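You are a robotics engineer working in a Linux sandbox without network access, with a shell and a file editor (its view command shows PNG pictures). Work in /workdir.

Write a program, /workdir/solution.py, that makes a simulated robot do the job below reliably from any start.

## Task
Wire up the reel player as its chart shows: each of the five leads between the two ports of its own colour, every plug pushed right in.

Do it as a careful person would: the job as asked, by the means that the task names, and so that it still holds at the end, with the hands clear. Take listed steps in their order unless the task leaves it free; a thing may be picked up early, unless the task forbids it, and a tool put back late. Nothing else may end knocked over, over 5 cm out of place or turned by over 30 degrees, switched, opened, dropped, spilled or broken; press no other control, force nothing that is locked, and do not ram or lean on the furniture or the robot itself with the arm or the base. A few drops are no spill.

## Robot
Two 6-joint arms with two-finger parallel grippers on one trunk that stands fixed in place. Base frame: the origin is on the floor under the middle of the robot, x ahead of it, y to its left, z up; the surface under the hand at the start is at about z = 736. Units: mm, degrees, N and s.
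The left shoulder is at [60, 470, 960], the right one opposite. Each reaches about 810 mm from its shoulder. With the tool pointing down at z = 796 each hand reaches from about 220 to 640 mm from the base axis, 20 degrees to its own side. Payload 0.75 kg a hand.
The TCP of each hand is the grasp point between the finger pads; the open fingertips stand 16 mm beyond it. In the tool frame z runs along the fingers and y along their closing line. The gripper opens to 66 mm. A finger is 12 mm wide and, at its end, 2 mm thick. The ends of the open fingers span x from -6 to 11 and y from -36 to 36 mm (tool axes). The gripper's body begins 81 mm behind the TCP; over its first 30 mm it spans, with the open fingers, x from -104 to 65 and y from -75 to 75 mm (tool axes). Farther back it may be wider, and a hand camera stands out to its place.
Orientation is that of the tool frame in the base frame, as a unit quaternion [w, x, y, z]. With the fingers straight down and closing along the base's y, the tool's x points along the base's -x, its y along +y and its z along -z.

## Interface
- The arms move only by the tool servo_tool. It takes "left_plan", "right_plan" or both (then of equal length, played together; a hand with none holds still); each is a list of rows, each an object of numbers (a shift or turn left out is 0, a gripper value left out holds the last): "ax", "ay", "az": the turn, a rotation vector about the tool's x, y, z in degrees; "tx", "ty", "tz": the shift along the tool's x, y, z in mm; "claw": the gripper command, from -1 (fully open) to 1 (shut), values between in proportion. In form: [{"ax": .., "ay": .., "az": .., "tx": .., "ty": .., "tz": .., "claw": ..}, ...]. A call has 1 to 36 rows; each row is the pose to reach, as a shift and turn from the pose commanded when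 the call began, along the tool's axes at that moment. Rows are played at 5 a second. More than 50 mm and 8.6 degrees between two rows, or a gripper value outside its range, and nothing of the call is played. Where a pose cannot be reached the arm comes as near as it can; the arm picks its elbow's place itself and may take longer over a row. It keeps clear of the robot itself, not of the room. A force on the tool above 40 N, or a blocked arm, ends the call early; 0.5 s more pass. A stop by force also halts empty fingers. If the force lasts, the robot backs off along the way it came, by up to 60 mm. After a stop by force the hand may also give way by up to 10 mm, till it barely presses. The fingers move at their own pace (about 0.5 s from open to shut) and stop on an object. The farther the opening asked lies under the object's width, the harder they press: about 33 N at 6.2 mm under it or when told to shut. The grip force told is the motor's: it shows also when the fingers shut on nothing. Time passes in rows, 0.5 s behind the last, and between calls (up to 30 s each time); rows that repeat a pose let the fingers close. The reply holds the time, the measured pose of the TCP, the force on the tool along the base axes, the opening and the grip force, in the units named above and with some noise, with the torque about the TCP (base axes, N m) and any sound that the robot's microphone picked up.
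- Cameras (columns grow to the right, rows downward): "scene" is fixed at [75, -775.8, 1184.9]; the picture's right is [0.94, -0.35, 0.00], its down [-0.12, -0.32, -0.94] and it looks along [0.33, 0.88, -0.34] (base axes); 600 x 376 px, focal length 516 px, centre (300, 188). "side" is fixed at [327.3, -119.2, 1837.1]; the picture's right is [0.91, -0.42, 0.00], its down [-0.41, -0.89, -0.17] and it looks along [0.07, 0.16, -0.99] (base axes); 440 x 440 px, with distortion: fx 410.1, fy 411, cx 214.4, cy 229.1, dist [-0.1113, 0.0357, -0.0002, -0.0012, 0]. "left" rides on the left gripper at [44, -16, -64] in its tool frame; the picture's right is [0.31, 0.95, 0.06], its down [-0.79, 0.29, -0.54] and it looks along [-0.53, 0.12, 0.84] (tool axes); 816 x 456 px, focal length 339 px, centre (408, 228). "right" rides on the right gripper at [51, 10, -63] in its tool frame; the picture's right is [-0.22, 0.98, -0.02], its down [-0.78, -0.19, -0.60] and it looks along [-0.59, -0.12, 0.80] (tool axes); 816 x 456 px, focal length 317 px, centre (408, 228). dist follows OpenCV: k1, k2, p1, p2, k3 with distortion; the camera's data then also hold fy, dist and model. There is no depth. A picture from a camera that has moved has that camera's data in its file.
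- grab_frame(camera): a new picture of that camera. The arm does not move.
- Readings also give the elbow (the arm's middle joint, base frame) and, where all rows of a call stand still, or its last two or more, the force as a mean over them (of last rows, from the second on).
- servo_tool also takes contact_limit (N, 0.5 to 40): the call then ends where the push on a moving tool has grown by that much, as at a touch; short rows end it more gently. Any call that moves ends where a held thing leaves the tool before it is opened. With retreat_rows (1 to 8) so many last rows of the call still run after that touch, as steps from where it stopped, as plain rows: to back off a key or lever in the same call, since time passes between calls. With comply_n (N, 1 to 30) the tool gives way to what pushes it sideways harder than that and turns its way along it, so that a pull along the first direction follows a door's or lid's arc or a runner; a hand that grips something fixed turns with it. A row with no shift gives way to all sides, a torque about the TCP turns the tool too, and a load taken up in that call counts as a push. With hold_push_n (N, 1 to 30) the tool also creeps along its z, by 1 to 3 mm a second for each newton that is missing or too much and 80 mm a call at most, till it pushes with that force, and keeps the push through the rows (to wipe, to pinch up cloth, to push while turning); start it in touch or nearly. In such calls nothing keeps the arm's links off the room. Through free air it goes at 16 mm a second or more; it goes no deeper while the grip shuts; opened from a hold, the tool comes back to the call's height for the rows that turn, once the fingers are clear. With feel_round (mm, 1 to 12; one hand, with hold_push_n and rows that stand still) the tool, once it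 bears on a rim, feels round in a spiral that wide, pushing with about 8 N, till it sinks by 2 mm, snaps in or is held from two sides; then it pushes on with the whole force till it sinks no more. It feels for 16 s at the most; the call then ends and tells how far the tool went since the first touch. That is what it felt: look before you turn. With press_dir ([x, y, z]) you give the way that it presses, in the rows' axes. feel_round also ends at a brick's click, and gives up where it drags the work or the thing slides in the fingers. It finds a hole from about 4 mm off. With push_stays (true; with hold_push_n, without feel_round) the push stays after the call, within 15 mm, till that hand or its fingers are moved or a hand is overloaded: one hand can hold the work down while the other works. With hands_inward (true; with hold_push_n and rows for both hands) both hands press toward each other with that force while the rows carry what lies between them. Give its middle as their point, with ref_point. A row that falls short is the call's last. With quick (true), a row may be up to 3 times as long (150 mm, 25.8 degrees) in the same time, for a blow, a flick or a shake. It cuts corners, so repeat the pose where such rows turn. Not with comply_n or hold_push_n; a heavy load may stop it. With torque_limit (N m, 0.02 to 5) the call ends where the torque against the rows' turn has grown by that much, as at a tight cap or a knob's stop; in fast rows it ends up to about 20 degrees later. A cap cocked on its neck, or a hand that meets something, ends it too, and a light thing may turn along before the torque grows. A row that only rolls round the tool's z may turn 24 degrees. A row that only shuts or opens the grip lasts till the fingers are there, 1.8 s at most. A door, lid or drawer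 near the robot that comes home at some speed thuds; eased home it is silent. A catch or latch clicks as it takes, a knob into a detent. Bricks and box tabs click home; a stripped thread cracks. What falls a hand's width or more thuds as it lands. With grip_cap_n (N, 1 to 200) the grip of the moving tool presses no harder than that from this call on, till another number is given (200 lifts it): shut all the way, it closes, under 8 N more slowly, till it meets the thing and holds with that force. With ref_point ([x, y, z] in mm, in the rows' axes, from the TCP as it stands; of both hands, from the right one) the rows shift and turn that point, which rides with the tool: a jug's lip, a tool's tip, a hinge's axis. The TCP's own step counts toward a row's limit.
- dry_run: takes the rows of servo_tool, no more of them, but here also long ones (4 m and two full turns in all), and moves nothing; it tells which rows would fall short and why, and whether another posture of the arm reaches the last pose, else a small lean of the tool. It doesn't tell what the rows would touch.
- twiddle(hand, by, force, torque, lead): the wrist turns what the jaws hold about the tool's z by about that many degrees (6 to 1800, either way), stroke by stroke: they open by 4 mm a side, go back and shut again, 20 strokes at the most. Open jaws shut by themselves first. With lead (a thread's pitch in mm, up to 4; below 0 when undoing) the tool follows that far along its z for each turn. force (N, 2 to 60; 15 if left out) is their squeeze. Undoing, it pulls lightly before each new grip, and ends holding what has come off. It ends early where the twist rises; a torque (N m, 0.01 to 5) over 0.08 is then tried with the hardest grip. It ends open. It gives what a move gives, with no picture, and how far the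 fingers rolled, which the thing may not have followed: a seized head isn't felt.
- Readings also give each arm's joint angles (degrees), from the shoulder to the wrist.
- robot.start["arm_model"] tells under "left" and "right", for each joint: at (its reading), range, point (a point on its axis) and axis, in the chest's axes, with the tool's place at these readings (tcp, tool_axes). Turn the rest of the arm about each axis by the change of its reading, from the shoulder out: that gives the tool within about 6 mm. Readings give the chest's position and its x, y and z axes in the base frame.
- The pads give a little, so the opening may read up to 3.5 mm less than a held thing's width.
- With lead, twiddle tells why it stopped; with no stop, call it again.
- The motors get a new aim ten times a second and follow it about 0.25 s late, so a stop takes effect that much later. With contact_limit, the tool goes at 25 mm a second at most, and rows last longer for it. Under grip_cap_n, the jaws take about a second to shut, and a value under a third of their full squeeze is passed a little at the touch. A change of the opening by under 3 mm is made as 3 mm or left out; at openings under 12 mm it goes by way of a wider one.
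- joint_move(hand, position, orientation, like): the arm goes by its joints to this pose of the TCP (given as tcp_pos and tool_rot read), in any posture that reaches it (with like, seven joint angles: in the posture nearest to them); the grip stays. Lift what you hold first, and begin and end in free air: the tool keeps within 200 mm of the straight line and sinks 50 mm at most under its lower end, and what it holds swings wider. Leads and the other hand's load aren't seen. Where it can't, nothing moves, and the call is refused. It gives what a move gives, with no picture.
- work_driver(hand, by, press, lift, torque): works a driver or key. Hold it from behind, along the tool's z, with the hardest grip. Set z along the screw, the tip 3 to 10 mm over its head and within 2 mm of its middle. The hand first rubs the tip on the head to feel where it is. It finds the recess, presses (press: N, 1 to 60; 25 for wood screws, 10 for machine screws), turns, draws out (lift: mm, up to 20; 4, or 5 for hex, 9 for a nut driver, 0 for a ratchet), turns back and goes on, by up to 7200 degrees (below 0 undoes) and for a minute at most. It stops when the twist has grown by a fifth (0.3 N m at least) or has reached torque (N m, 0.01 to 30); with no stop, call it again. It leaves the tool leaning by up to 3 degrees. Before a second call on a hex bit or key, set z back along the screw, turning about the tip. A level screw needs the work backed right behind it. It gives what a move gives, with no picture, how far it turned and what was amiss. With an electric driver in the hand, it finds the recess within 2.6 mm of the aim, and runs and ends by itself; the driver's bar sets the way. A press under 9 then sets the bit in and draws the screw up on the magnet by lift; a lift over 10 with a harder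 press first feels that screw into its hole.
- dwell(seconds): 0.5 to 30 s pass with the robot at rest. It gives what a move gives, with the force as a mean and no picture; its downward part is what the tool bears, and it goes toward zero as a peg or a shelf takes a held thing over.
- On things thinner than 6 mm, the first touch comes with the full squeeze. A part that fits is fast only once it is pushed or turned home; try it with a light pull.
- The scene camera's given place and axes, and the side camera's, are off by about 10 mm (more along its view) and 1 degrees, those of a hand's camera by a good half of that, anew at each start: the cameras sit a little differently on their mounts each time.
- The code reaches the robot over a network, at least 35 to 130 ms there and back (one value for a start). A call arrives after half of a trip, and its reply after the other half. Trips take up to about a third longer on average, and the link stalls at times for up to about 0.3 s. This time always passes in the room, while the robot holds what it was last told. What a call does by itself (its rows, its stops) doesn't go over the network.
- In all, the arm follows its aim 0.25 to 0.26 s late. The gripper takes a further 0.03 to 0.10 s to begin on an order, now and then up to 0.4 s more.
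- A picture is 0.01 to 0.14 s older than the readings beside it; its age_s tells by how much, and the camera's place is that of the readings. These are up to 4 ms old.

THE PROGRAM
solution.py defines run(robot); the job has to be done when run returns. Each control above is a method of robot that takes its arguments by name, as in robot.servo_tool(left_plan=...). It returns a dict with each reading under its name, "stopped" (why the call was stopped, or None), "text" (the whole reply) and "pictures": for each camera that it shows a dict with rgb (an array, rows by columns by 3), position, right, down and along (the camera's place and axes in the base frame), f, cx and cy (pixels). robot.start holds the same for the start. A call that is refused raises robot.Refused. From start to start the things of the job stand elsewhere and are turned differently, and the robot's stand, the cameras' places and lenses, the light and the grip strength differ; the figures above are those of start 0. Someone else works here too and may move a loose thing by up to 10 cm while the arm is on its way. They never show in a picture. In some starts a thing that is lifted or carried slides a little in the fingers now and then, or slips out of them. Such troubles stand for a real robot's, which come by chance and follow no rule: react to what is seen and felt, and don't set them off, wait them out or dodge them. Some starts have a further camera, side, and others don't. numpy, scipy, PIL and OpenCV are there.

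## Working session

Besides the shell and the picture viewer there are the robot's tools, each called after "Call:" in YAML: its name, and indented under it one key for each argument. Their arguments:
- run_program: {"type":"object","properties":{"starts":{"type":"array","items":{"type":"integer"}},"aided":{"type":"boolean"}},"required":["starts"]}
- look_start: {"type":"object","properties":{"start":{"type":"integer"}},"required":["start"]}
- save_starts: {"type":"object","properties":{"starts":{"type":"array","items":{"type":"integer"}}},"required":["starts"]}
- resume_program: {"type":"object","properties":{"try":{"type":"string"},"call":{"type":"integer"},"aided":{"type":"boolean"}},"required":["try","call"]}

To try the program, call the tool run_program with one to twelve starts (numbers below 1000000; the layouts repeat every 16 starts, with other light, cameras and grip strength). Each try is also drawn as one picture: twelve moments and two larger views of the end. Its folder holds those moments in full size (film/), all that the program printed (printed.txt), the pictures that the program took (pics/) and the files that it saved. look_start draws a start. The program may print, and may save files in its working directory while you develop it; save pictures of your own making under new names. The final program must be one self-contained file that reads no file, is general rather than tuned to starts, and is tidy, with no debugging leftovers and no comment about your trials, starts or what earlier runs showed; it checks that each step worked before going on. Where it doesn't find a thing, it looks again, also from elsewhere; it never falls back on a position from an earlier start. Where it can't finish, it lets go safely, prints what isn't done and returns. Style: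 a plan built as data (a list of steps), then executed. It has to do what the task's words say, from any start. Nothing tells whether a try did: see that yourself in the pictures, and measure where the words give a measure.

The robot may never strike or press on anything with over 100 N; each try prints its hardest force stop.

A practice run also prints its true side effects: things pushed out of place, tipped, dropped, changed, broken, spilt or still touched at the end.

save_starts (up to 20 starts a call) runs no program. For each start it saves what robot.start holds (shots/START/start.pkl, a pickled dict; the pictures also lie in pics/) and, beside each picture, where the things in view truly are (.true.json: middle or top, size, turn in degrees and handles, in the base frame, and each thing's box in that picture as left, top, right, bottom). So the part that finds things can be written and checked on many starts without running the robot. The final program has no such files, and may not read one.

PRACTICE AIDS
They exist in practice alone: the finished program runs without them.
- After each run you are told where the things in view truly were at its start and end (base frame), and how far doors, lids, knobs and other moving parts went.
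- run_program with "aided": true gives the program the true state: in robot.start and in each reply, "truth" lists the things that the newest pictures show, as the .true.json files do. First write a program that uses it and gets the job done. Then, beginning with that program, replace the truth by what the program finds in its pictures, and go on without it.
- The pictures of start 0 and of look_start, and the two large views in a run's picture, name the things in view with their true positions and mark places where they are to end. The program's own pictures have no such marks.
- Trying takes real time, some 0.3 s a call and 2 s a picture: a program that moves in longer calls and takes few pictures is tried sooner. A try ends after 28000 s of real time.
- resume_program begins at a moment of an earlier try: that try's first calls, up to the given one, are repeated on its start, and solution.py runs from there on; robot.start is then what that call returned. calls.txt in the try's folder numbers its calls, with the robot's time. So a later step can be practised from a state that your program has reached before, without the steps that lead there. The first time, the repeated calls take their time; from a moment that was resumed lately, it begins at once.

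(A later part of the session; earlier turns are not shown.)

View /workdir/v/side_a.png

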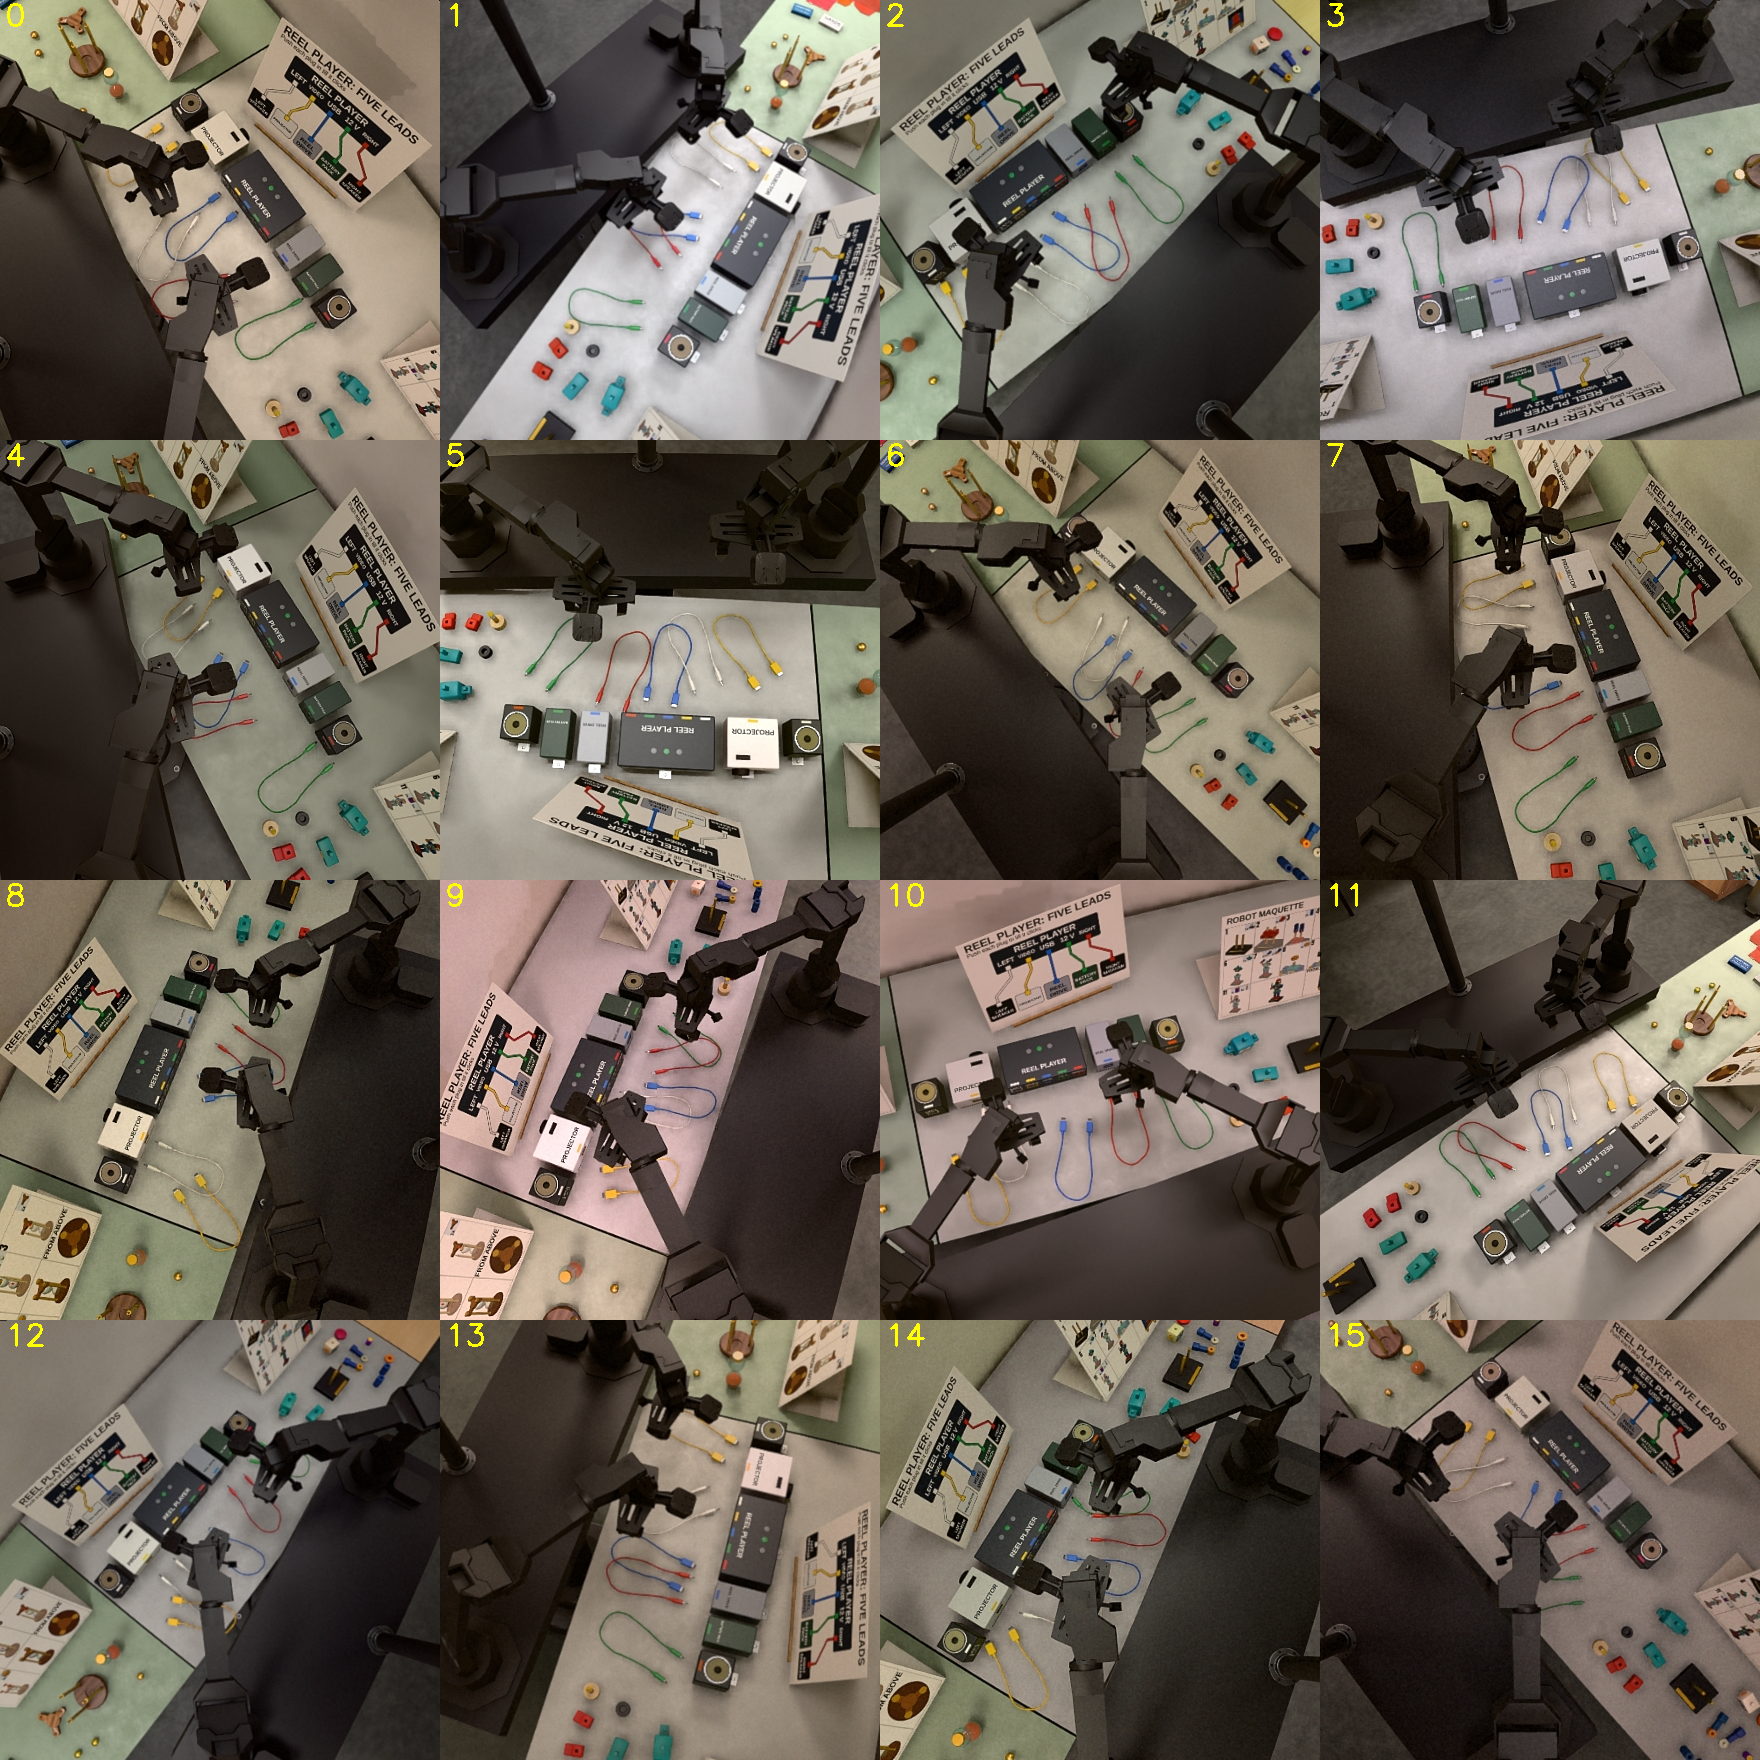

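View /workdir/v/scene_0.png

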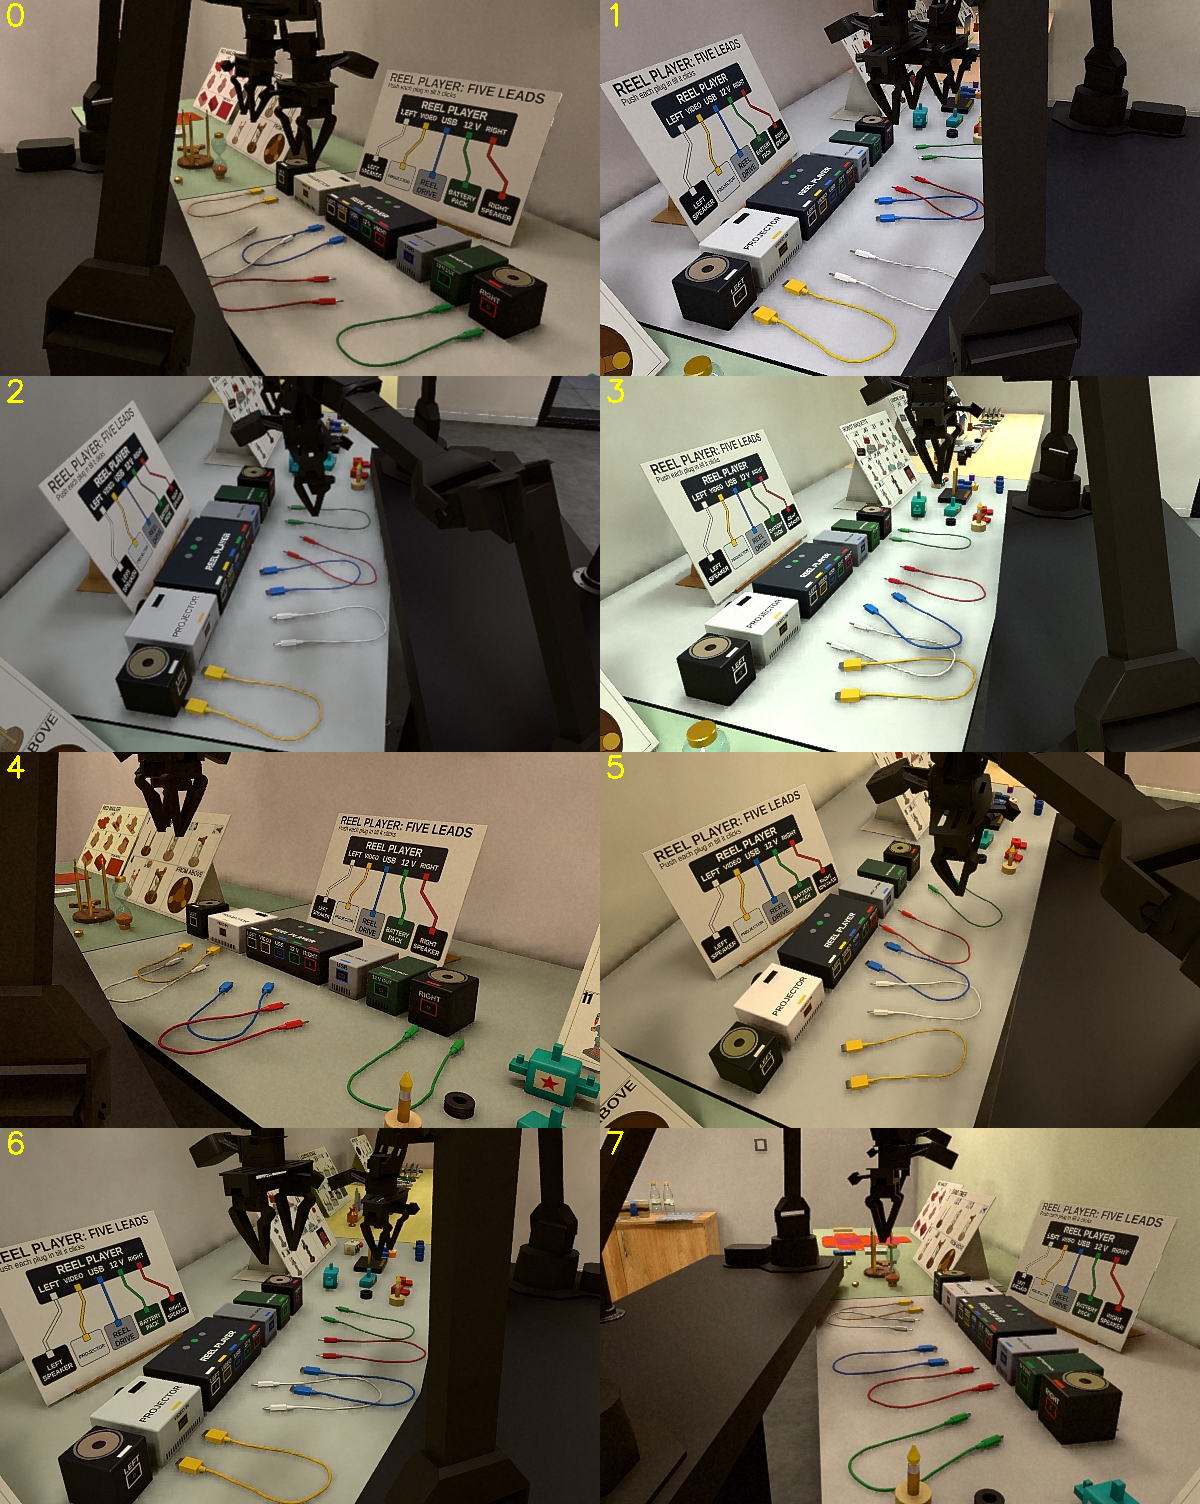

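```bash
cd /workdir; python3 -c "
import json,pickle,glob,numpy as np
np.set_printoptions(precision=2,suppress=True,linewidth=200)
from scipy.spatial.transform import Rotation as R
for s in range(16):
    d=pickle.load(open(f'shots/{s}/start.pkl','rb'))
    t=json.load(open(f'shots/{s}/pics/000_left.true.json'))['things']
    print(s,'L',d['left_tcp_pos'],'R',d['right_tcp_pos'],'sh',d['arm_model']['left']['point'][1],d['chest position'], d['pictures']['scene']['position'])
    print('   ',' '.join(f\"{x['name'][0]}({x['centre'][0]:.0f},{x['centre'][1]:.0f},{x['centre'][2]:.0f},{x['yaw']+90:.0f})\" for x in t if 'plug' in x['name']), [x['name'] for x in t if 'plug' not in x['name'] and 'lead' not in x['name']])
    o=''
    for h in ['left','right']:
        q=d[h+'_tool_rot'];Rm=R.from_quat(q[1:]+q[:1]).as_matrix();p=d['pictures'][h]
        o+=f\"  {h[0]} {Rm.T@(p['position']-d[h+'_tcp_pos'])} {Rm.T@p['along']} {p['f']} {'dist' in p}\"
    print('  ',o)
"
```

```text
0 L [322.4, 142.5, 1000.1] R [334.9, -107.8, 993.9] sh [60.0, 470.0, 0.0] [-0.1, 0.1, 960.0] [  75.  -775.8 1184.9]
    r(391,-62,741,-15) r(372,-132,741,-15) b(459,145,740,13) b(480,75,740,16) w(325,171,741,40) w(386,109,741,32) g(536,-209,742,2) g(538,-281,742,2) y(399,402,741,13) y(415,332,741,13) ['tiny paintbrush']
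     l [ 44.44 -14.58 -64.09] [-0.53  0.12  0.84] 339.2 False  r [ 49.7    9.37 -62.5 ] [-0.59 -0.12  0.8 ] 317.2 False
1 L [328.8, 128.0, 1017.5] R [333.1, -113.6, 976.5] sh [60.0, 470.0, 0.0] [-0.2, 0.0, 959.9] [  28.   747.1 1255. ]
    r(427,-84,744,-11) r(409,-149,744,-13) b(401,37,743,29) b(437,-25,743,30) w(385,237,744,1) w(387,165,744,1) g(439,-270,744,36) g(481,-328,744,36) y(444,364,744,-2) y(442,292,744,-2) ['tiny paintbrush']
     l [ 52.5  -16.71 -66.78] [-0.53  0.11  0.84] 313.1 False  r [ 48.98  11.22 -62.08] [-0.55 -0.08  0.83] 364.2 False
2 L [348.2, 53.4, 1036.5] R [441.5, -373.4, 1023.3] sh [60.0, 470.0, 0.0] [-0.2, -0.1, 960.0] [ 340.1  721.1 1415. ]
    r(390,-168,753,-32) r(354,-231,753,-33) b(415,-37,752,14) b(436,-107,752,15) w(385,109,753,10) w(398,38,753,10) g(392,-309,754,-3) g(388,-381,754,-3) y(526,256,753,-14) y(508,187,753,-14) ['ribbed waist ring']
     l [ 49.67  -6.2  -63.9 ] [-0.54  0.18  0.82] 291.3 False  r [ 48.78  10.98 -64.31] [-0.64 -0.11  0.76] 344.0 False
3 L [283.2, 50.7, 1047.0] R [361.2, -209.8, 1052.8] sh [60.0, 470.0, 0.0] [-0.1, 0.2, 960.1] [ 174.8  724.8 1207.4]
    r(405,-129,746,-16) r(385,-199,746,-16) b(418,-1,746,-38) b(375,-59,746,-38) w(438,132,746,-12) w(419,62,746,-13) g(456,-365,747,-4) g(450,-437,747,-4) y(376,245,747,17) y(396,176,747,18) ['tiny paintbrush']
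     l [ 48.65  -7.64 -62.61] [-0.6   0.1   0.79] 361.9 False  r [ 55.52  12.92 -66.71] [-0.6  -0.11  0.8 ] 333.9 False
4 L [361.9, 208.2, 1047.5] R [279.8, -68.0, 1066.6] sh [60.0, 470.0, 0.0] [0.1, -0.2, 960.0] [  72.3 -720.2 1129.6]
    r(446,-32,752,1) r(440,-104,752,-5) b(406,90,752,45) b(472,48,752,48) w(365,270,752,27) w(398,206,752,27) g(583,-216,753,22) g(610,-282,753,22) y(415,351,752,40) y(461,296,752,40) ['tiny paintbrush']
     l [ 52.09  -7.33 -67.06] [-0.63  0.18  0.75] 306.5 False  r [ 43.72  12.01 -61.02] [-0.6  -0.2   0.77] 297.1 False
5 L [296.0, 193.4, 1088.1] R [341.2, -84.0, 974.1] sh [60.0, 470.0, 0.0] [-0.1, 0.2, 959.9] [ 180.2  685.1 1415. ]
    r(492,-44,743,-18) r(469,-113,743,-18) b(472,79,743,-11) b(456,8,743,-11) w(414,191,743,18) w(439,122,743,18) g(437,-237,744,-35) g(395,-295,744,-35) y(391,339,744,31) y(429,278,744,31) ['tiny paintbrush']
     l [ 49.65  -8.03 -63.61] [-0.52  0.2   0.83] 337.0 False  r [ 48.16   8.89 -64.15] [-0.57 -0.17  0.8 ] 321.7 False
6 L [355.5, 218.6, 1064.9] R [330.1, -121.1, 980.2] sh [60.0, 470.0, 0.0] [0.1, -0.1, 960.2] [  37.2  737.2 1236.6]
    r(415,-66,747,24) r(445,-132,747,24) b(399,75,747,13) b(417,4,747,14) w(411,143,747,32) w(472,90,747,33) g(492,-228,748,-4) g(486,-300,748,-4) y(447,328,748,7) y(456,256,748,7) ['tiny paintbrush']
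     l [ 46.92 -11.79 -62.04] [-0.54  0.21  0.82] 316.2 False  r [ 44.49   9.   -61.6 ] [-0.51 -0.2   0.84] 336.0 False
7 L [354.6, 221.0, 1051.7] R [347.6, -57.5, 1015.4] sh [60.0, 470.0, 0.0] [-0.1, 0.1, 960.0] [ 402.3 -830.4 1145.4]
    r(497,-26,748,22) r(524,-92,748,22) b(422,78,748,15) b(441,8,748,15) w(385,257,748,-6) w(368,194,748,-15) g(466,-201,749,34) g(506,-261,749,34) y(371,398,748,21) y(397,331,748,20) ['tiny paintbrush']
     l [ 47.54 -10.64 -62.87] [-0.52  0.19  0.83] 358.9 False  r [ 50.27  15.17 -66.42] [-0.61 -0.11  0.78] 354.6 False
8 L [280.0, 67.5, 1054.8] R [316.3, -156.2, 1038.1] sh [60.0, 470.0, 0.0] [0.1, -0.1, 959.8] [ 138.   770.2 1133.3]
    r(418,-158,744,-22) r(388,-233,744,-23) b(406,3,744,29) b(440,-61,744,26) w(500,243,744,-6) w(492,172,744,-6) g(479,-346,745,-27) g(446,-410,745,-27) y(402,295,745,-37) y(359,237,745,-36) ['tiny paintbrush']
     l [ 49.06  -9.35 -65.16] [-0.6   0.19  0.78] 294.0 False  r [ 53.     7.26 -60.87] [-0.56 -0.14  0.82] 317.0 False
9 L [371.2, 189.3, 1014.6] R [333.4, -113.6, 1033.9] sh [60.0, 470.0, 0.0] [0.0, 0.0, 959.9] [  90.3  761.5 1361.7]
    r(396,-89,745,36) r(440,-149,745,32) b(381,32,745,16) b(400,-38,745,16) w(443,83,745,13) w(459,13,745,13) g(438,-229,747,-18) g(411,-292,746,-20) y(385,306,746,30) y(422,244,746,30) ['hourglass']
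     l [ 48.62 -12.25 -63.65] [-0.63  0.15  0.76] 321.8 False  r [ 45.77  10.94 -60.89] [-0.55 -0.2   0.81] 337.5 False
10 L [340.1, 91.1, 1024.1] R [369.3, -193.0, 1028.3] sh [60.0, 470.0, 0.0] [-0.1, -0.1, 960.1] [ 132.1  803.6 1104.3]
    r(453,-180,742,-12) r(438,-251,742,-12) b(410,-29,741,-21) b(384,-96,741,-21) w(518,164,742,-12) w(503,94,742,-12) g(420,-308,742,8) g(429,-380,742,8) y(413,271,742,6) y(420,200,742,6) ['tiny paintbrush']
     l [ 50.22 -17.4  -62.68] [-0.63  0.13  0.77] 352.0 False  r [ 50.84  18.12 -64.92] [-0.58 -0.16  0.8 ] 346.1 False
11 L [263.6, 118.7, 1075.9] R [328.1, -128.3, 1045.1] sh [60.0, 470.0, 0.0] [0.0, -0.0, 959.9] [ 295.3  588.2 1589.5]
    r(388,-103,741,32) r(416,-167,741,31) b(453,28,741,-18) b(430,-40,741,-18) w(392,91,741,-20) w(368,23,741,-21) g(405,-222,743,7) g(429,-284,742,8) y(448,283,742,-19) y(425,214,742,-19) ['tiny paintbrush']
     l [ 46.83 -10.64 -62.15] [-0.56  0.08  0.83] 342.4 False  r [ 51.82  15.72 -64.97] [-0.62 -0.2   0.76] 316.9 False
12 L [346.9, 58.8, 973.8] R [311.3, -167.6, 1094.6] sh [60.0, 470.0, 0.0] [-0.1, 0.1, 959.9] [ 255.7  803.  1079.7]
    r(426,-214,741,-23) r(398,-281,741,-23) b(403,12,740,2) b(405,-60,740,2) w(469,164,741,-10) w(457,93,741,-10) g(412,-350,742,13) g(428,-420,742,13) y(376,270,741,19) y(398,201,741,19) ['hourglass']
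     l [ 49.46 -12.83 -63.56] [-0.6   0.22  0.77] 293.1 False  r [ 51.56  13.39 -61.42] [-0.58 -0.09  0.81] 366.4 False
13 L [321.8, 145.9, 1027.8] R [340.7, -90.9, 1042.8] sh [60.0, 470.0, 0.0] [-0.0, 0.0, 960.2] [ 225.6 -684.1 1467.1]
    r(455,-89,742,3) r(458,-161,742,3) b(450,-55,742,-8) b(440,-126,742,-8) w(425,163,742,38) w(469,106,742,38) g(492,-289,743,-17) g(471,-358,743,-17) y(460,344,743,-16) y(440,274,743,-16) ['tiny paintbrush']
     l [ 48.86 -15.8  -65.8 ] [-0.56  0.12  0.82] 320.2 False  r [ 51.62   7.78 -66.3 ] [-0.63 -0.19  0.75] 322.2 False
14 L [276.8, 81.4, 1080.9] R [316.1, -156.6, 1067.7] sh [60.0, 470.0, 0.0] [0.1, -0.1, 960.0] [  78.9  744.2 1299.6]
    r(365,-130,737,21) r(391,-198,737,21) b(384,15,737,16) b(403,-55,737,16) w(445,139,737,11) w(459,68,737,11) g(461,-211,738,-24) g(431,-277,738,-24) y(496,262,737,-35) y(455,203,737,-35) ['tiny paintbrush']
     l [ 57.53  -7.39 -67.74] [-0.58  0.17  0.8 ] 341.0 False  r [ 53.63  13.16 -64.79] [-0.62 -0.18  0.76] 316.4 False
15 L [263.1, 120.9, 1073.5] R [330.3, -122.1, 1009.0] sh [60.0, 470.0, 0.0] [0.0, -0.0, 960.1] [ 173.4  818.4 1215.2]
    r(493,-157,740,-18) r(469,-226,740,-19) b(458,14,739,33) b(494,-47,739,30) w(431,141,740,-17) w(402,73,740,-25) g(385,-257,740,-32) g(347,-318,740,-32) y(414,284,740,19) y(452,219,740,23) ['tiny paintbrush']
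     l [ 54.17  -7.37 -64.7 ] [-0.61  0.17  0.77] 297.4 False  r [ 47.91   6.19 -63.92] [-0.61 -0.21  0.77] 354.8 False
```

```bash
cd /workdir; cat > base.py <<'EOF'
import numpy as np, cv2, pickle, time
from scipy.spatial.transform import Rotation as Rot
np.set_printoptions(precision=2,suppress=True,linewidth=200)
def qmat(q): return Rot.from_quat([q[1],q[2],q[3],q[0]]).as_matrix()
DOWN=np.diag([-1.,1.,-1.])
def orient(yaw,pitch=0,roll=0):
    return Rot.from_euler('ZYX',[yaw,-pitch,roll],degrees=True).as_matrix()@DOWN
def ypr(R):
    a=Rot.from_matrix(R@DOWN).as_euler('ZYX',degrees=True); a[1]*=-1; return a
class Arm:
    def __init__(s,robot,h):
        s.r=robot;s.h=h;s.take(robot.start);s.cp=s.p.copy();s.cR=s.R.copy()
    def take(s,o):
        s.o=o;s.p=np.array(o[s.h+'_tcp_pos']);s.R=qmat(o[s.h+'_tool_rot']);s.F=np.array(o[s.h+'_ft_force']);s.w=o[s.h+'_width']
    def go(s,p=None,R=None,claw=None,step=40,hold=0,say=True,**kw):
        p=s.cp if p is None else np.array(p,float); R=s.cR if R is None else R
        t=s.cR.T@(p-s.cp); a=Rot.from_matrix(s.cR.T@R).as_rotvec(degrees=True)
        n=int(max(1,np.ceil(np.linalg.norm(t)/step),np.ceil(np.linalg.norm(a)/7)))
        rows=[]
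        for i in list(range(1,n+1))+[n]*hold:
            row=dict(zip(['tx','ty','tz','ax','ay','az'],map(float,np.r_[t,a]*i/n)))
            if claw is not None: row['claw']=float(claw)
            rows.append(row)
        t0=time.time()
        o=s.r.servo_tool(**{s.h+'_plan':rows},**kw); s.cp=p.copy();s.cR=R.copy(); s.take(o)
        if say: print(f"{o['time_s']:.1f} {s.h} cmd",p,ypr(R),'got',s.p-p,ypr(s.R)-ypr(R),'F',s.F,'w',s.w,o[s.h+'_gripper_force'],o['stopped'],list(o.get('pictures',{})),f'{time.time()-t0:.1f}s')
        return o
    def pic(s,cam=None):
        o=s.r.grab_frame(camera=cam or s.h)
        return o
EOF
cat base.py > solution.py; cat >> solution.py <<'EOF'
def run(robot):
    L=Arm(robot,'left');R=Arm(robot,'right')
    o=R.go([330,-250,980],orient(0))
    print(o['text']); print(o.keys())
    t0=time.time();o=R.pic();print(o['text'],o.keys(),time.time()-t0)
    L.go([350,100,900],orient(12));L.pic()
    L.go([430,100,830],orient(12));L.pic()
    L.go([470,110,785],orient(12));L.pic()
    L.go([455,143,775],orient(12));L.pic();L.pic('scene')
    L.go([455,143,775],orient(12),hold=3)
    L.go([440,110,800],orient(12,20));L.pic()
    L.go([400,330,830],orient(13));L.pic()
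    L.go([405,330,775],orient(13));L.pic()
    L.go([330,300,950],orient(0));L.pic()
    R.go([380,-60,830],orient(-15));R.pic()
    R.go([385,-60,775],orient(-15));R.pic()
    R.go([480,-60,830],orient(12));R.pic()
    R.go([500,-70,785],orient(12));R.pic()
    R.go([520,-170,800],orient(12));R.pic();R.pic('scene')
    for c in [0,0.5,0.7,1]:
        R.go(claw=c);R.pic()
EOF
```

```text
(no output)
```

Call:
run_program:
  starts: [0]
  aided: true

```text
start 0: the program ran to its end; ended at 23 s after 39 calls; force stops 0; side effects: none; picture: runs/002_start0/film.png
truly, at the start (base frame, mm): red sound lead middle [265.0, -67.0, 738.0]; red sound plug middle [391.0, -62.0, 741.0], turned -105.0 degrees; red sound plug middle [372.0, -132.0, 741.0], turned -105.0 degrees; blue usb lead middle [356.0, 78.0, 738.0]; blue usb plug middle [459.0, 145.0, 740.0], turned -77.0 degrees; blue usb plug middle [480.0, 75.0, 740.0], turned -74.0 degrees; white sound lead middle [261.0, 67.0, 739.0]; white sound plug middle [325.0, 171.0, 741.0], turned -50.0 degrees; white sound plug middle [386.0, 109.0, 741.0], turned -58.0 degrees; green power lead middle [419.0, -249.0, 738.0]; green power plug middle [536.0, -209.0, 742.0], turned -88.0 degrees; green power plug middle [538.0, -281.0, 742.0], turned -88.0 degrees; yellow video lead middle [292.0, 340.0, 738.0]; yellow video plug middle [399.0, 402.0, 741.0], turned -77.0 degrees; yellow video plug middle [415.0, 332.0, 741.0], turned -77.0 degrees; tiny paintbrush middle [360.0, -425.0, 779.0], turned 99.0 degrees
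truly, at the end (base frame, mm): red sound lead middle [265.0, -67.0, 738.0]; red sound plug middle [391.0, -62.0, 741.0], turned -105.0 degrees; red sound plug middle [372.0, -132.0, 741.0], turned -105.0 degrees; blue usb lead middle [356.0, 78.0, 738.0]; blue usb plug middle [459.0, 145.0, 740.0], turned -77.0 degrees; blue usb plug middle [480.0, 75.0, 740.0], turned -74.0 degrees; white sound lead middle [261.0, 67.0, 739.0]; white sound plug middle [325.0, 171.0, 741.0], turned -50.0 degrees; white sound plug middle [386.0, 109.0, 741.0], turned -58.0 degrees; green power lead middle [419.0, -249.0, 738.0]; green power plug middle [536.0, -209.0, 742.0], turned -88.0 degrees; green power plug middle [538.0, -281.0, 742.0], turned -88.0 degrees; yellow video lead middle [292.0, 340.0, 738.0]; yellow video plug middle [399.0, 402.0, 741.0], turned -77.0 degrees; yellow video plug middle [415.0, 332.0, 741.0], turned -77.0 degrees; ribbed waist ring middle [448.0, -431.0, 744.0], turned -81.0 degrees
est axes', 'truth', 'pictures'])
taken dict_keys(['stopped', 'text', 'taken', 'truth', 'pictures']) 0.7322618961334229
2.6 left cmd [350. 100. 900.] [12. -0.  0.] got [-0.3  1.1  2.8] [-0.07 -0.08  0.35] F [-7.6  9.4 -1.2] w 66.1 0.0 None [] 0.8s
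3.8 left cmd [430. 100. 830.] [12. -0.  0.] got [-1.7 -0.9  2.2] [ 0.05 -0.08  0.35] F [-10.5   9.6   0.5] w 66.1 0.1 None [] 0.7s
4.8 left cmd [470. 110. 785.] [12. -0.  0.] got [-2.2  1.8  2.3] [ 0.06 -0.31  0.38] F [-11.5  10.2   2.8] w 66.1 0.1 None [] 0.6s
5.6 left cmd [455. 143. 775.] [12. -0.  0.] got [-1.  -0.1 -9.7] [ 0.06 -0.73  0.77] F [ 11.4 -10.   -5.6] w 66.1 0.1 None [] 0.5s
7.0 left cmd [455. 143. 775.] [12. -0.  0.] got [ -1.8   0.9 -10. ] [-0.05 -0.84  0.78] F [ 12.8 -10.1  -5.6] w 66.1 0.0 None [] 0.7s
8.2 left cmd [440. 110. 800.] [12. 20. -0.] got [ -1.1   1.7 -10.9] [-0.03 -1.05  0.8 ] F [  9.9 -11.6  -5.5] w 66.1 0.0 None [] 0.7s
10.1 left cmd [400. 330. 830.] [13. -0.  0.] got [ 0.8 -4.8 -6.2] [-0.14 -0.34  0.04] F [ 9.8 -4.5 -5. ] w 66.1 0.0 None [] 1.1s
11.1 left cmd [405. 330. 775.] [13. -0.  0.] got [ 2.1 -3.6  3.5] [-0.25  0.27 -0.72] F [ 2.3 -1.3  3.7] w 66.1 0.0 None [] 0.6s
12.7 left cmd [330. 300. 950.] [ 0. -0.  0.] got [-4.7  0.9 -5.4] [ 0.34 -0.92  0.  ] F [-0.3 -0.2 -5.8] w 66.1 0.0 None [] 1.0s
14.7 right cmd [380. -60. 830.] [-15.  -0.   0.] got [0.  1.5 2.5] [ 0.07 -0.13  0.1 ] F [ -8.8 -10.8   1. ] w 66.1 0.2 None [] 1.3s
15.7 right cmd [385. -60. 775.] [-15.  -0.   0.] got [-2.1  5.   5.7] [-0.06  0.07  0.36] F [-0.3  1.   4.5] w 66.1 0.2 None [] 0.6s
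17.1 right cmd [480. -60. 830.] [12. -0.  0.] got [0.3 2.8 2.7] [-0.64  0.11 -0.01] F [-13.9 -13.9   0.2] w 66.1 0.0 None [] 0.8s
18.2 right cmd [500. -70. 785.] [12. -0.  0.] got [0.4 3.4 1. ] [-0.41 -0.13 -0.1 ] F [-15.9 -15.    1.7] w 66.1 0.1 None [] 0.6s
19.4 right cmd [ 520. -170.  800.] [12. -0.  0.] got [ -0.2   0.6 -10.5] [-0.53 -1.07 -0.35] F [17.4 10.5 -3.9] w 66.1 0.1 None [] 0.7s
20.4 right cmd [ 520. -170.  800.] [12. -0.  0.] got [ -2.1   1.6 -11.4] [-0.07 -1.4  -0.2 ] F [16.3 10.9 -4.4] w 33.1 0.0 None [] 0.6s
21.4 right cmd [ 520. -170.  800.] [12. -0.  0.] got [ -2.1   1.6 -11.4] [-0.07 -1.4  -0.2 ] F [17.1 10.9 -4.8] w 17.1 0.0 None [] 0.6s
22.2 right cmd [ 520. -170.  800.] [12. -0.  0.] got [ -2.1   1.6 -11.4] [-0.07 -1.4  -0.2 ] F [16.5 10.1 -5.7] w 9.9 0.0 None [] 0.5s
23.0 right cmd [ 520. -170.  800.] [12. -0.  0.] got [ -2.1   1.6 -11.4] [-0.07 -1.4  -0.2 ] F [16.9  9.8 -4.3] w 0.0 25.9 None [] 0.5s
```

```bash
cd /workdir; ls runs/002_start0 runs/002_start0/pics | head -80 | tr '\n' ' '; head -c 1800 runs/002_start0/printed.txt; head -5 runs/002_start0/calls.txt; cat > mont.py <<'EOF'
import sys,cv2,numpy as np,glob
def mont(ims,cols,out,scale=1,labels=None):
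    ims=[cv2.imread(i) if isinstance(i,str) else i.copy() for i in ims]
    if scale!=1: ims=[cv2.resize(i,None,fx=scale,fy=scale,interpolation=cv2.INTER_AREA if scale<1 else cv2.INTER_CUBIC) for i in ims]
    H=max(i.shape[0] for i in ims);W=max(i.shape[1] for i in ims)
    ims=[cv2.copyMakeBorder(i,0,H-i.shape[0],0,W-i.shape[1],0) for i in ims]
    if labels:
        for i,l in zip(ims,labels): cv2.putText(i,str(l),(4,16),0,0.5,(0,255,255),1,cv2.LINE_AA)
    while len(ims)%cols: ims.append(np.zeros_like(ims[0]))
    cv2.imwrite(out,np.vstack([np.hstack(ims[r:r+cols]) for r in range(0,len(ims),cols)]))
if __name__=='__main__':
    cols=int(sys.argv[1]);scale=float(sys.argv[2]);fs=sys.argv[3:]
    ims=[cv2.imread(f) for f in fs]
    ims=[np.ascontiguousarray(i[::-1,::-1]) if ('left' in f or 'right' in f) else i for i,f in zip(ims,fs)]
    mont(ims,cols,'/workdir/v/m.png',scale,[f.split('/')[-1][:-4] for f in fs])
EOF
python3 mont.py 2 1 $(ls runs/002_start0/pics/*left.png | sed -n '2,9p')
```

```text
runs/002_start0: calls.txt film film.png pics printed.txt solution.py  runs/002_start0/pics: 000_left.json 000_left.png 000_right.json 000_right.png 000_scene.json 000_scene.png 000_side.json 000_side.png 002_right.json 002_right.png 004_left.json 004_left.png 006_left.json 006_left.png 008_left.json 008_left.png 011_left.json 011_left.png 012_scene.json 012_scene.png 015_left.json 015_left.png 017_left.json 017_left.png 020_left.json 020_left.png 022_left.json 022_left.png 024_right.json 024_right.png 026_right.json 026_right.png 029_right.json 029_right.png 031_right.json 031_right.png 033_right.json 033_right.png 034_scene.json 034_scene.png 036_right.json 036_right.png 038_right.json 038_right.png 040_right.json 040_right.png 042_right.json 042_right.png 1.4 right cmd [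 330. -250.  980.] [ 0. -0.  0.] got [ 0.2  4.2 -2.7] [-0.12 -0.46 -0.34] F [8. 6. 1.] w 66.1 0.1 None [] 0.9s
time_s: 1.4
left_tcp_pos: [322.4, 142.5, 1000.1]
left_tool_rot: [-0.007, 0.002, 1.0, 0.007]
left_ft_force: [1.9, -0.5, 1.9]
left_wrist_torque: [0.04, 0.11, 0.0]
left_width: 66.1
left_gripper_force: 0.1
left_joint angles: [51.2, 13.1, 0.0, 84.4, 0.1, 83.7, 51.0]
left_elbow: [139.1, 371.9, 1239.0]
right_tcp_pos: [330.2, -245.8, 977.3]
right_tool_rot: [-0.004, 0.001, 1.0, -0.003]
right_ft_force: [8.0, 6.0, 1.0]
right_wrist_torque: [-0.14, 0.25, -0.02]
right_width: 66.1
right_gripper_force: 0.1
right_joint angles: [39.6, 0.9, 0.0, 104.9, 0.1, 74.8, 39.7]
right_elbow: [110.2, -429.2, 1259.0]
right joints allow a turn about the tool's z of: [130.0, -210.0]
chest position: [-0.1, 0.1, 960.0]
chest axes: [[1.0, 0.0, 0.0], [0.0, 1.0, 0.0], [0.0, 0.0, 1.0]]
dict_keys(['stopped', 'text', 'time_s', 'left_tcp_pos', 'left_tool_rot', 'left_ft_force', 'left_wrist_torque', 'left_width', 'left_gripper_force', 'left_joint angles', 'left_elbow', 'right_tcp_pos', 'right_tool_rot', 'right_ft_force', 'right_wrist_torque', 'right_width', 'right_gripper_force', 'right_joint angles', 'right_elbow', "right joints allow a turn about the tool's z of", 'chest position', 'chest axes', 'truth', 'pictures'])
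taken dict_keys(['stopped', 'text', 'taken', 'truth', 'pictures']) 0.7322618961334229
2.6 left cmd [350. 100. 900.] [12. -0.  0.] got [-0.3  1.1  2.8] [-0.07 -0.08  0.35] F [-7.6  9.4 -1.2] w 66.1 0.0 None [] 0.8s
3.8 left cmd [430. 100. 830.] [12. -0.  0.] got [-1.7 -0.9  2.2] [ 0.05 -0.08  0.35] F [-10.5   9.6   0.5] w 66.1 0.1 None [] 0.7s
4.8 left cmd [470. 110. 785.] [12. -0.  0.] got [-2.2  1.8  2.3] [ 0.06 -0.31  0.38] F [-11.5  10.2   2.8] w 66.1 0.1 None [] 0.6s
5.61 1.4 s servo_tool
2 1.4 s grab_frame
3 2.6 s servo_tool
4 2.6 s grab_frame
5 3.8 s servo_tool
```

View /workdir/v/m.png

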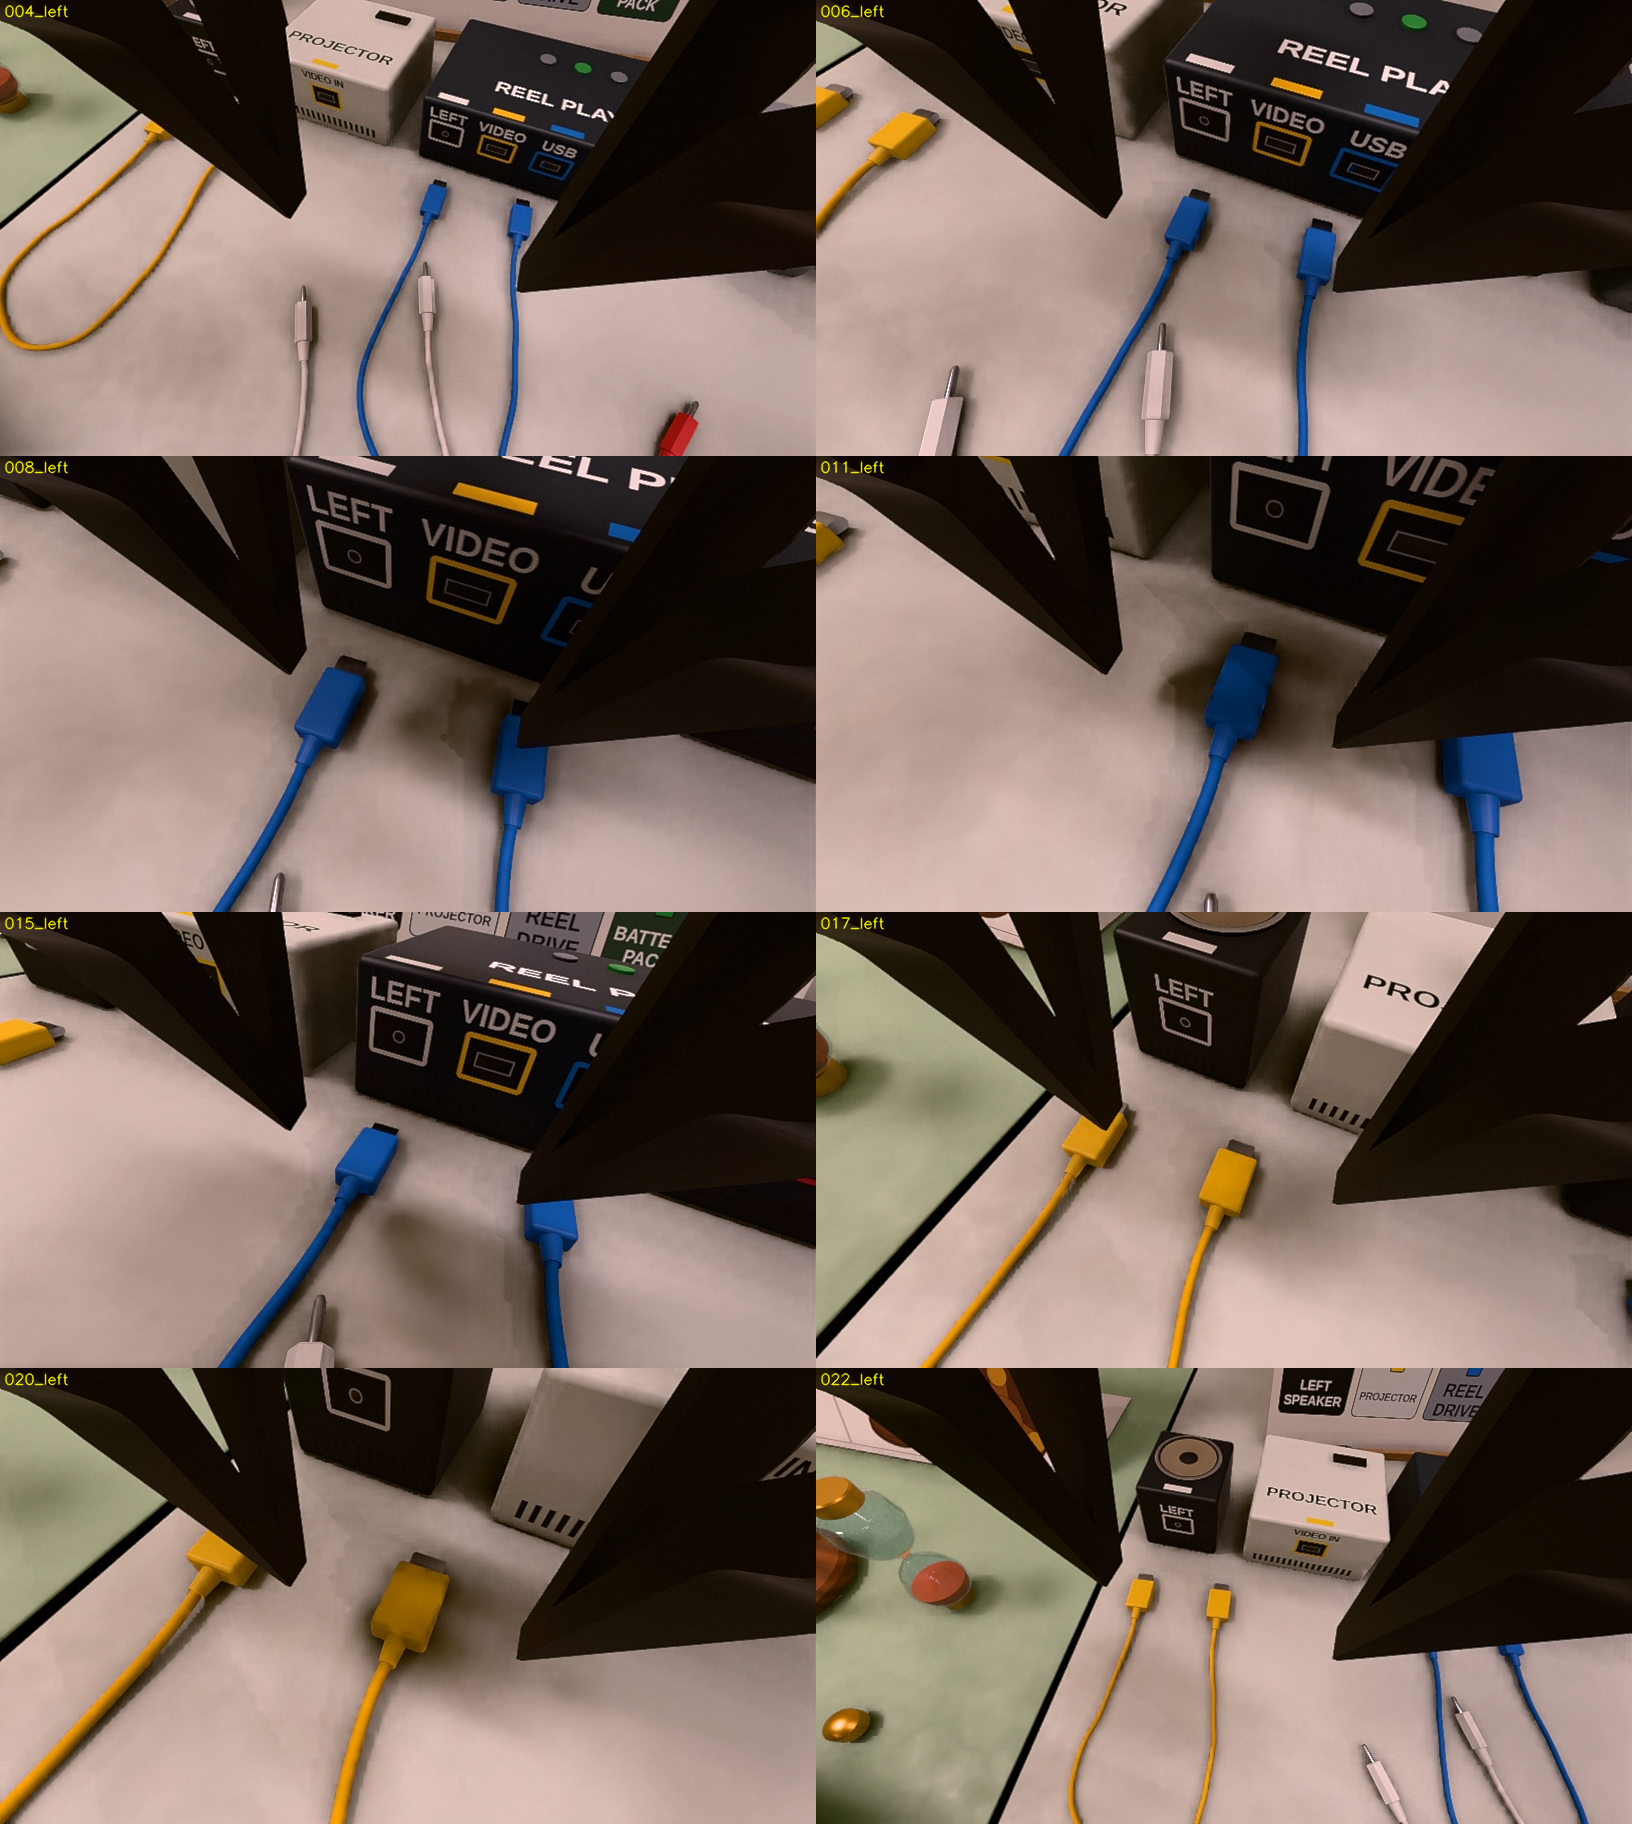

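```bash
cd /workdir; python3 mont.py 2 1 $(ls runs/002_start0/pics/*right.png | sed -n '4,11p'); cat runs/002_start0/pics/040_right.json
```

```text
{"position": [469.1, -168.9, 852.5], "right": [0.0132, 0.9998, 0.009], "down": [0.813, -0.0159, 0.5821], "along": [0.5821, -0.0003, -0.8131], "f": 317.2, "cx": 408.0, "cy": 228.0, "age_s": 0.044}
```

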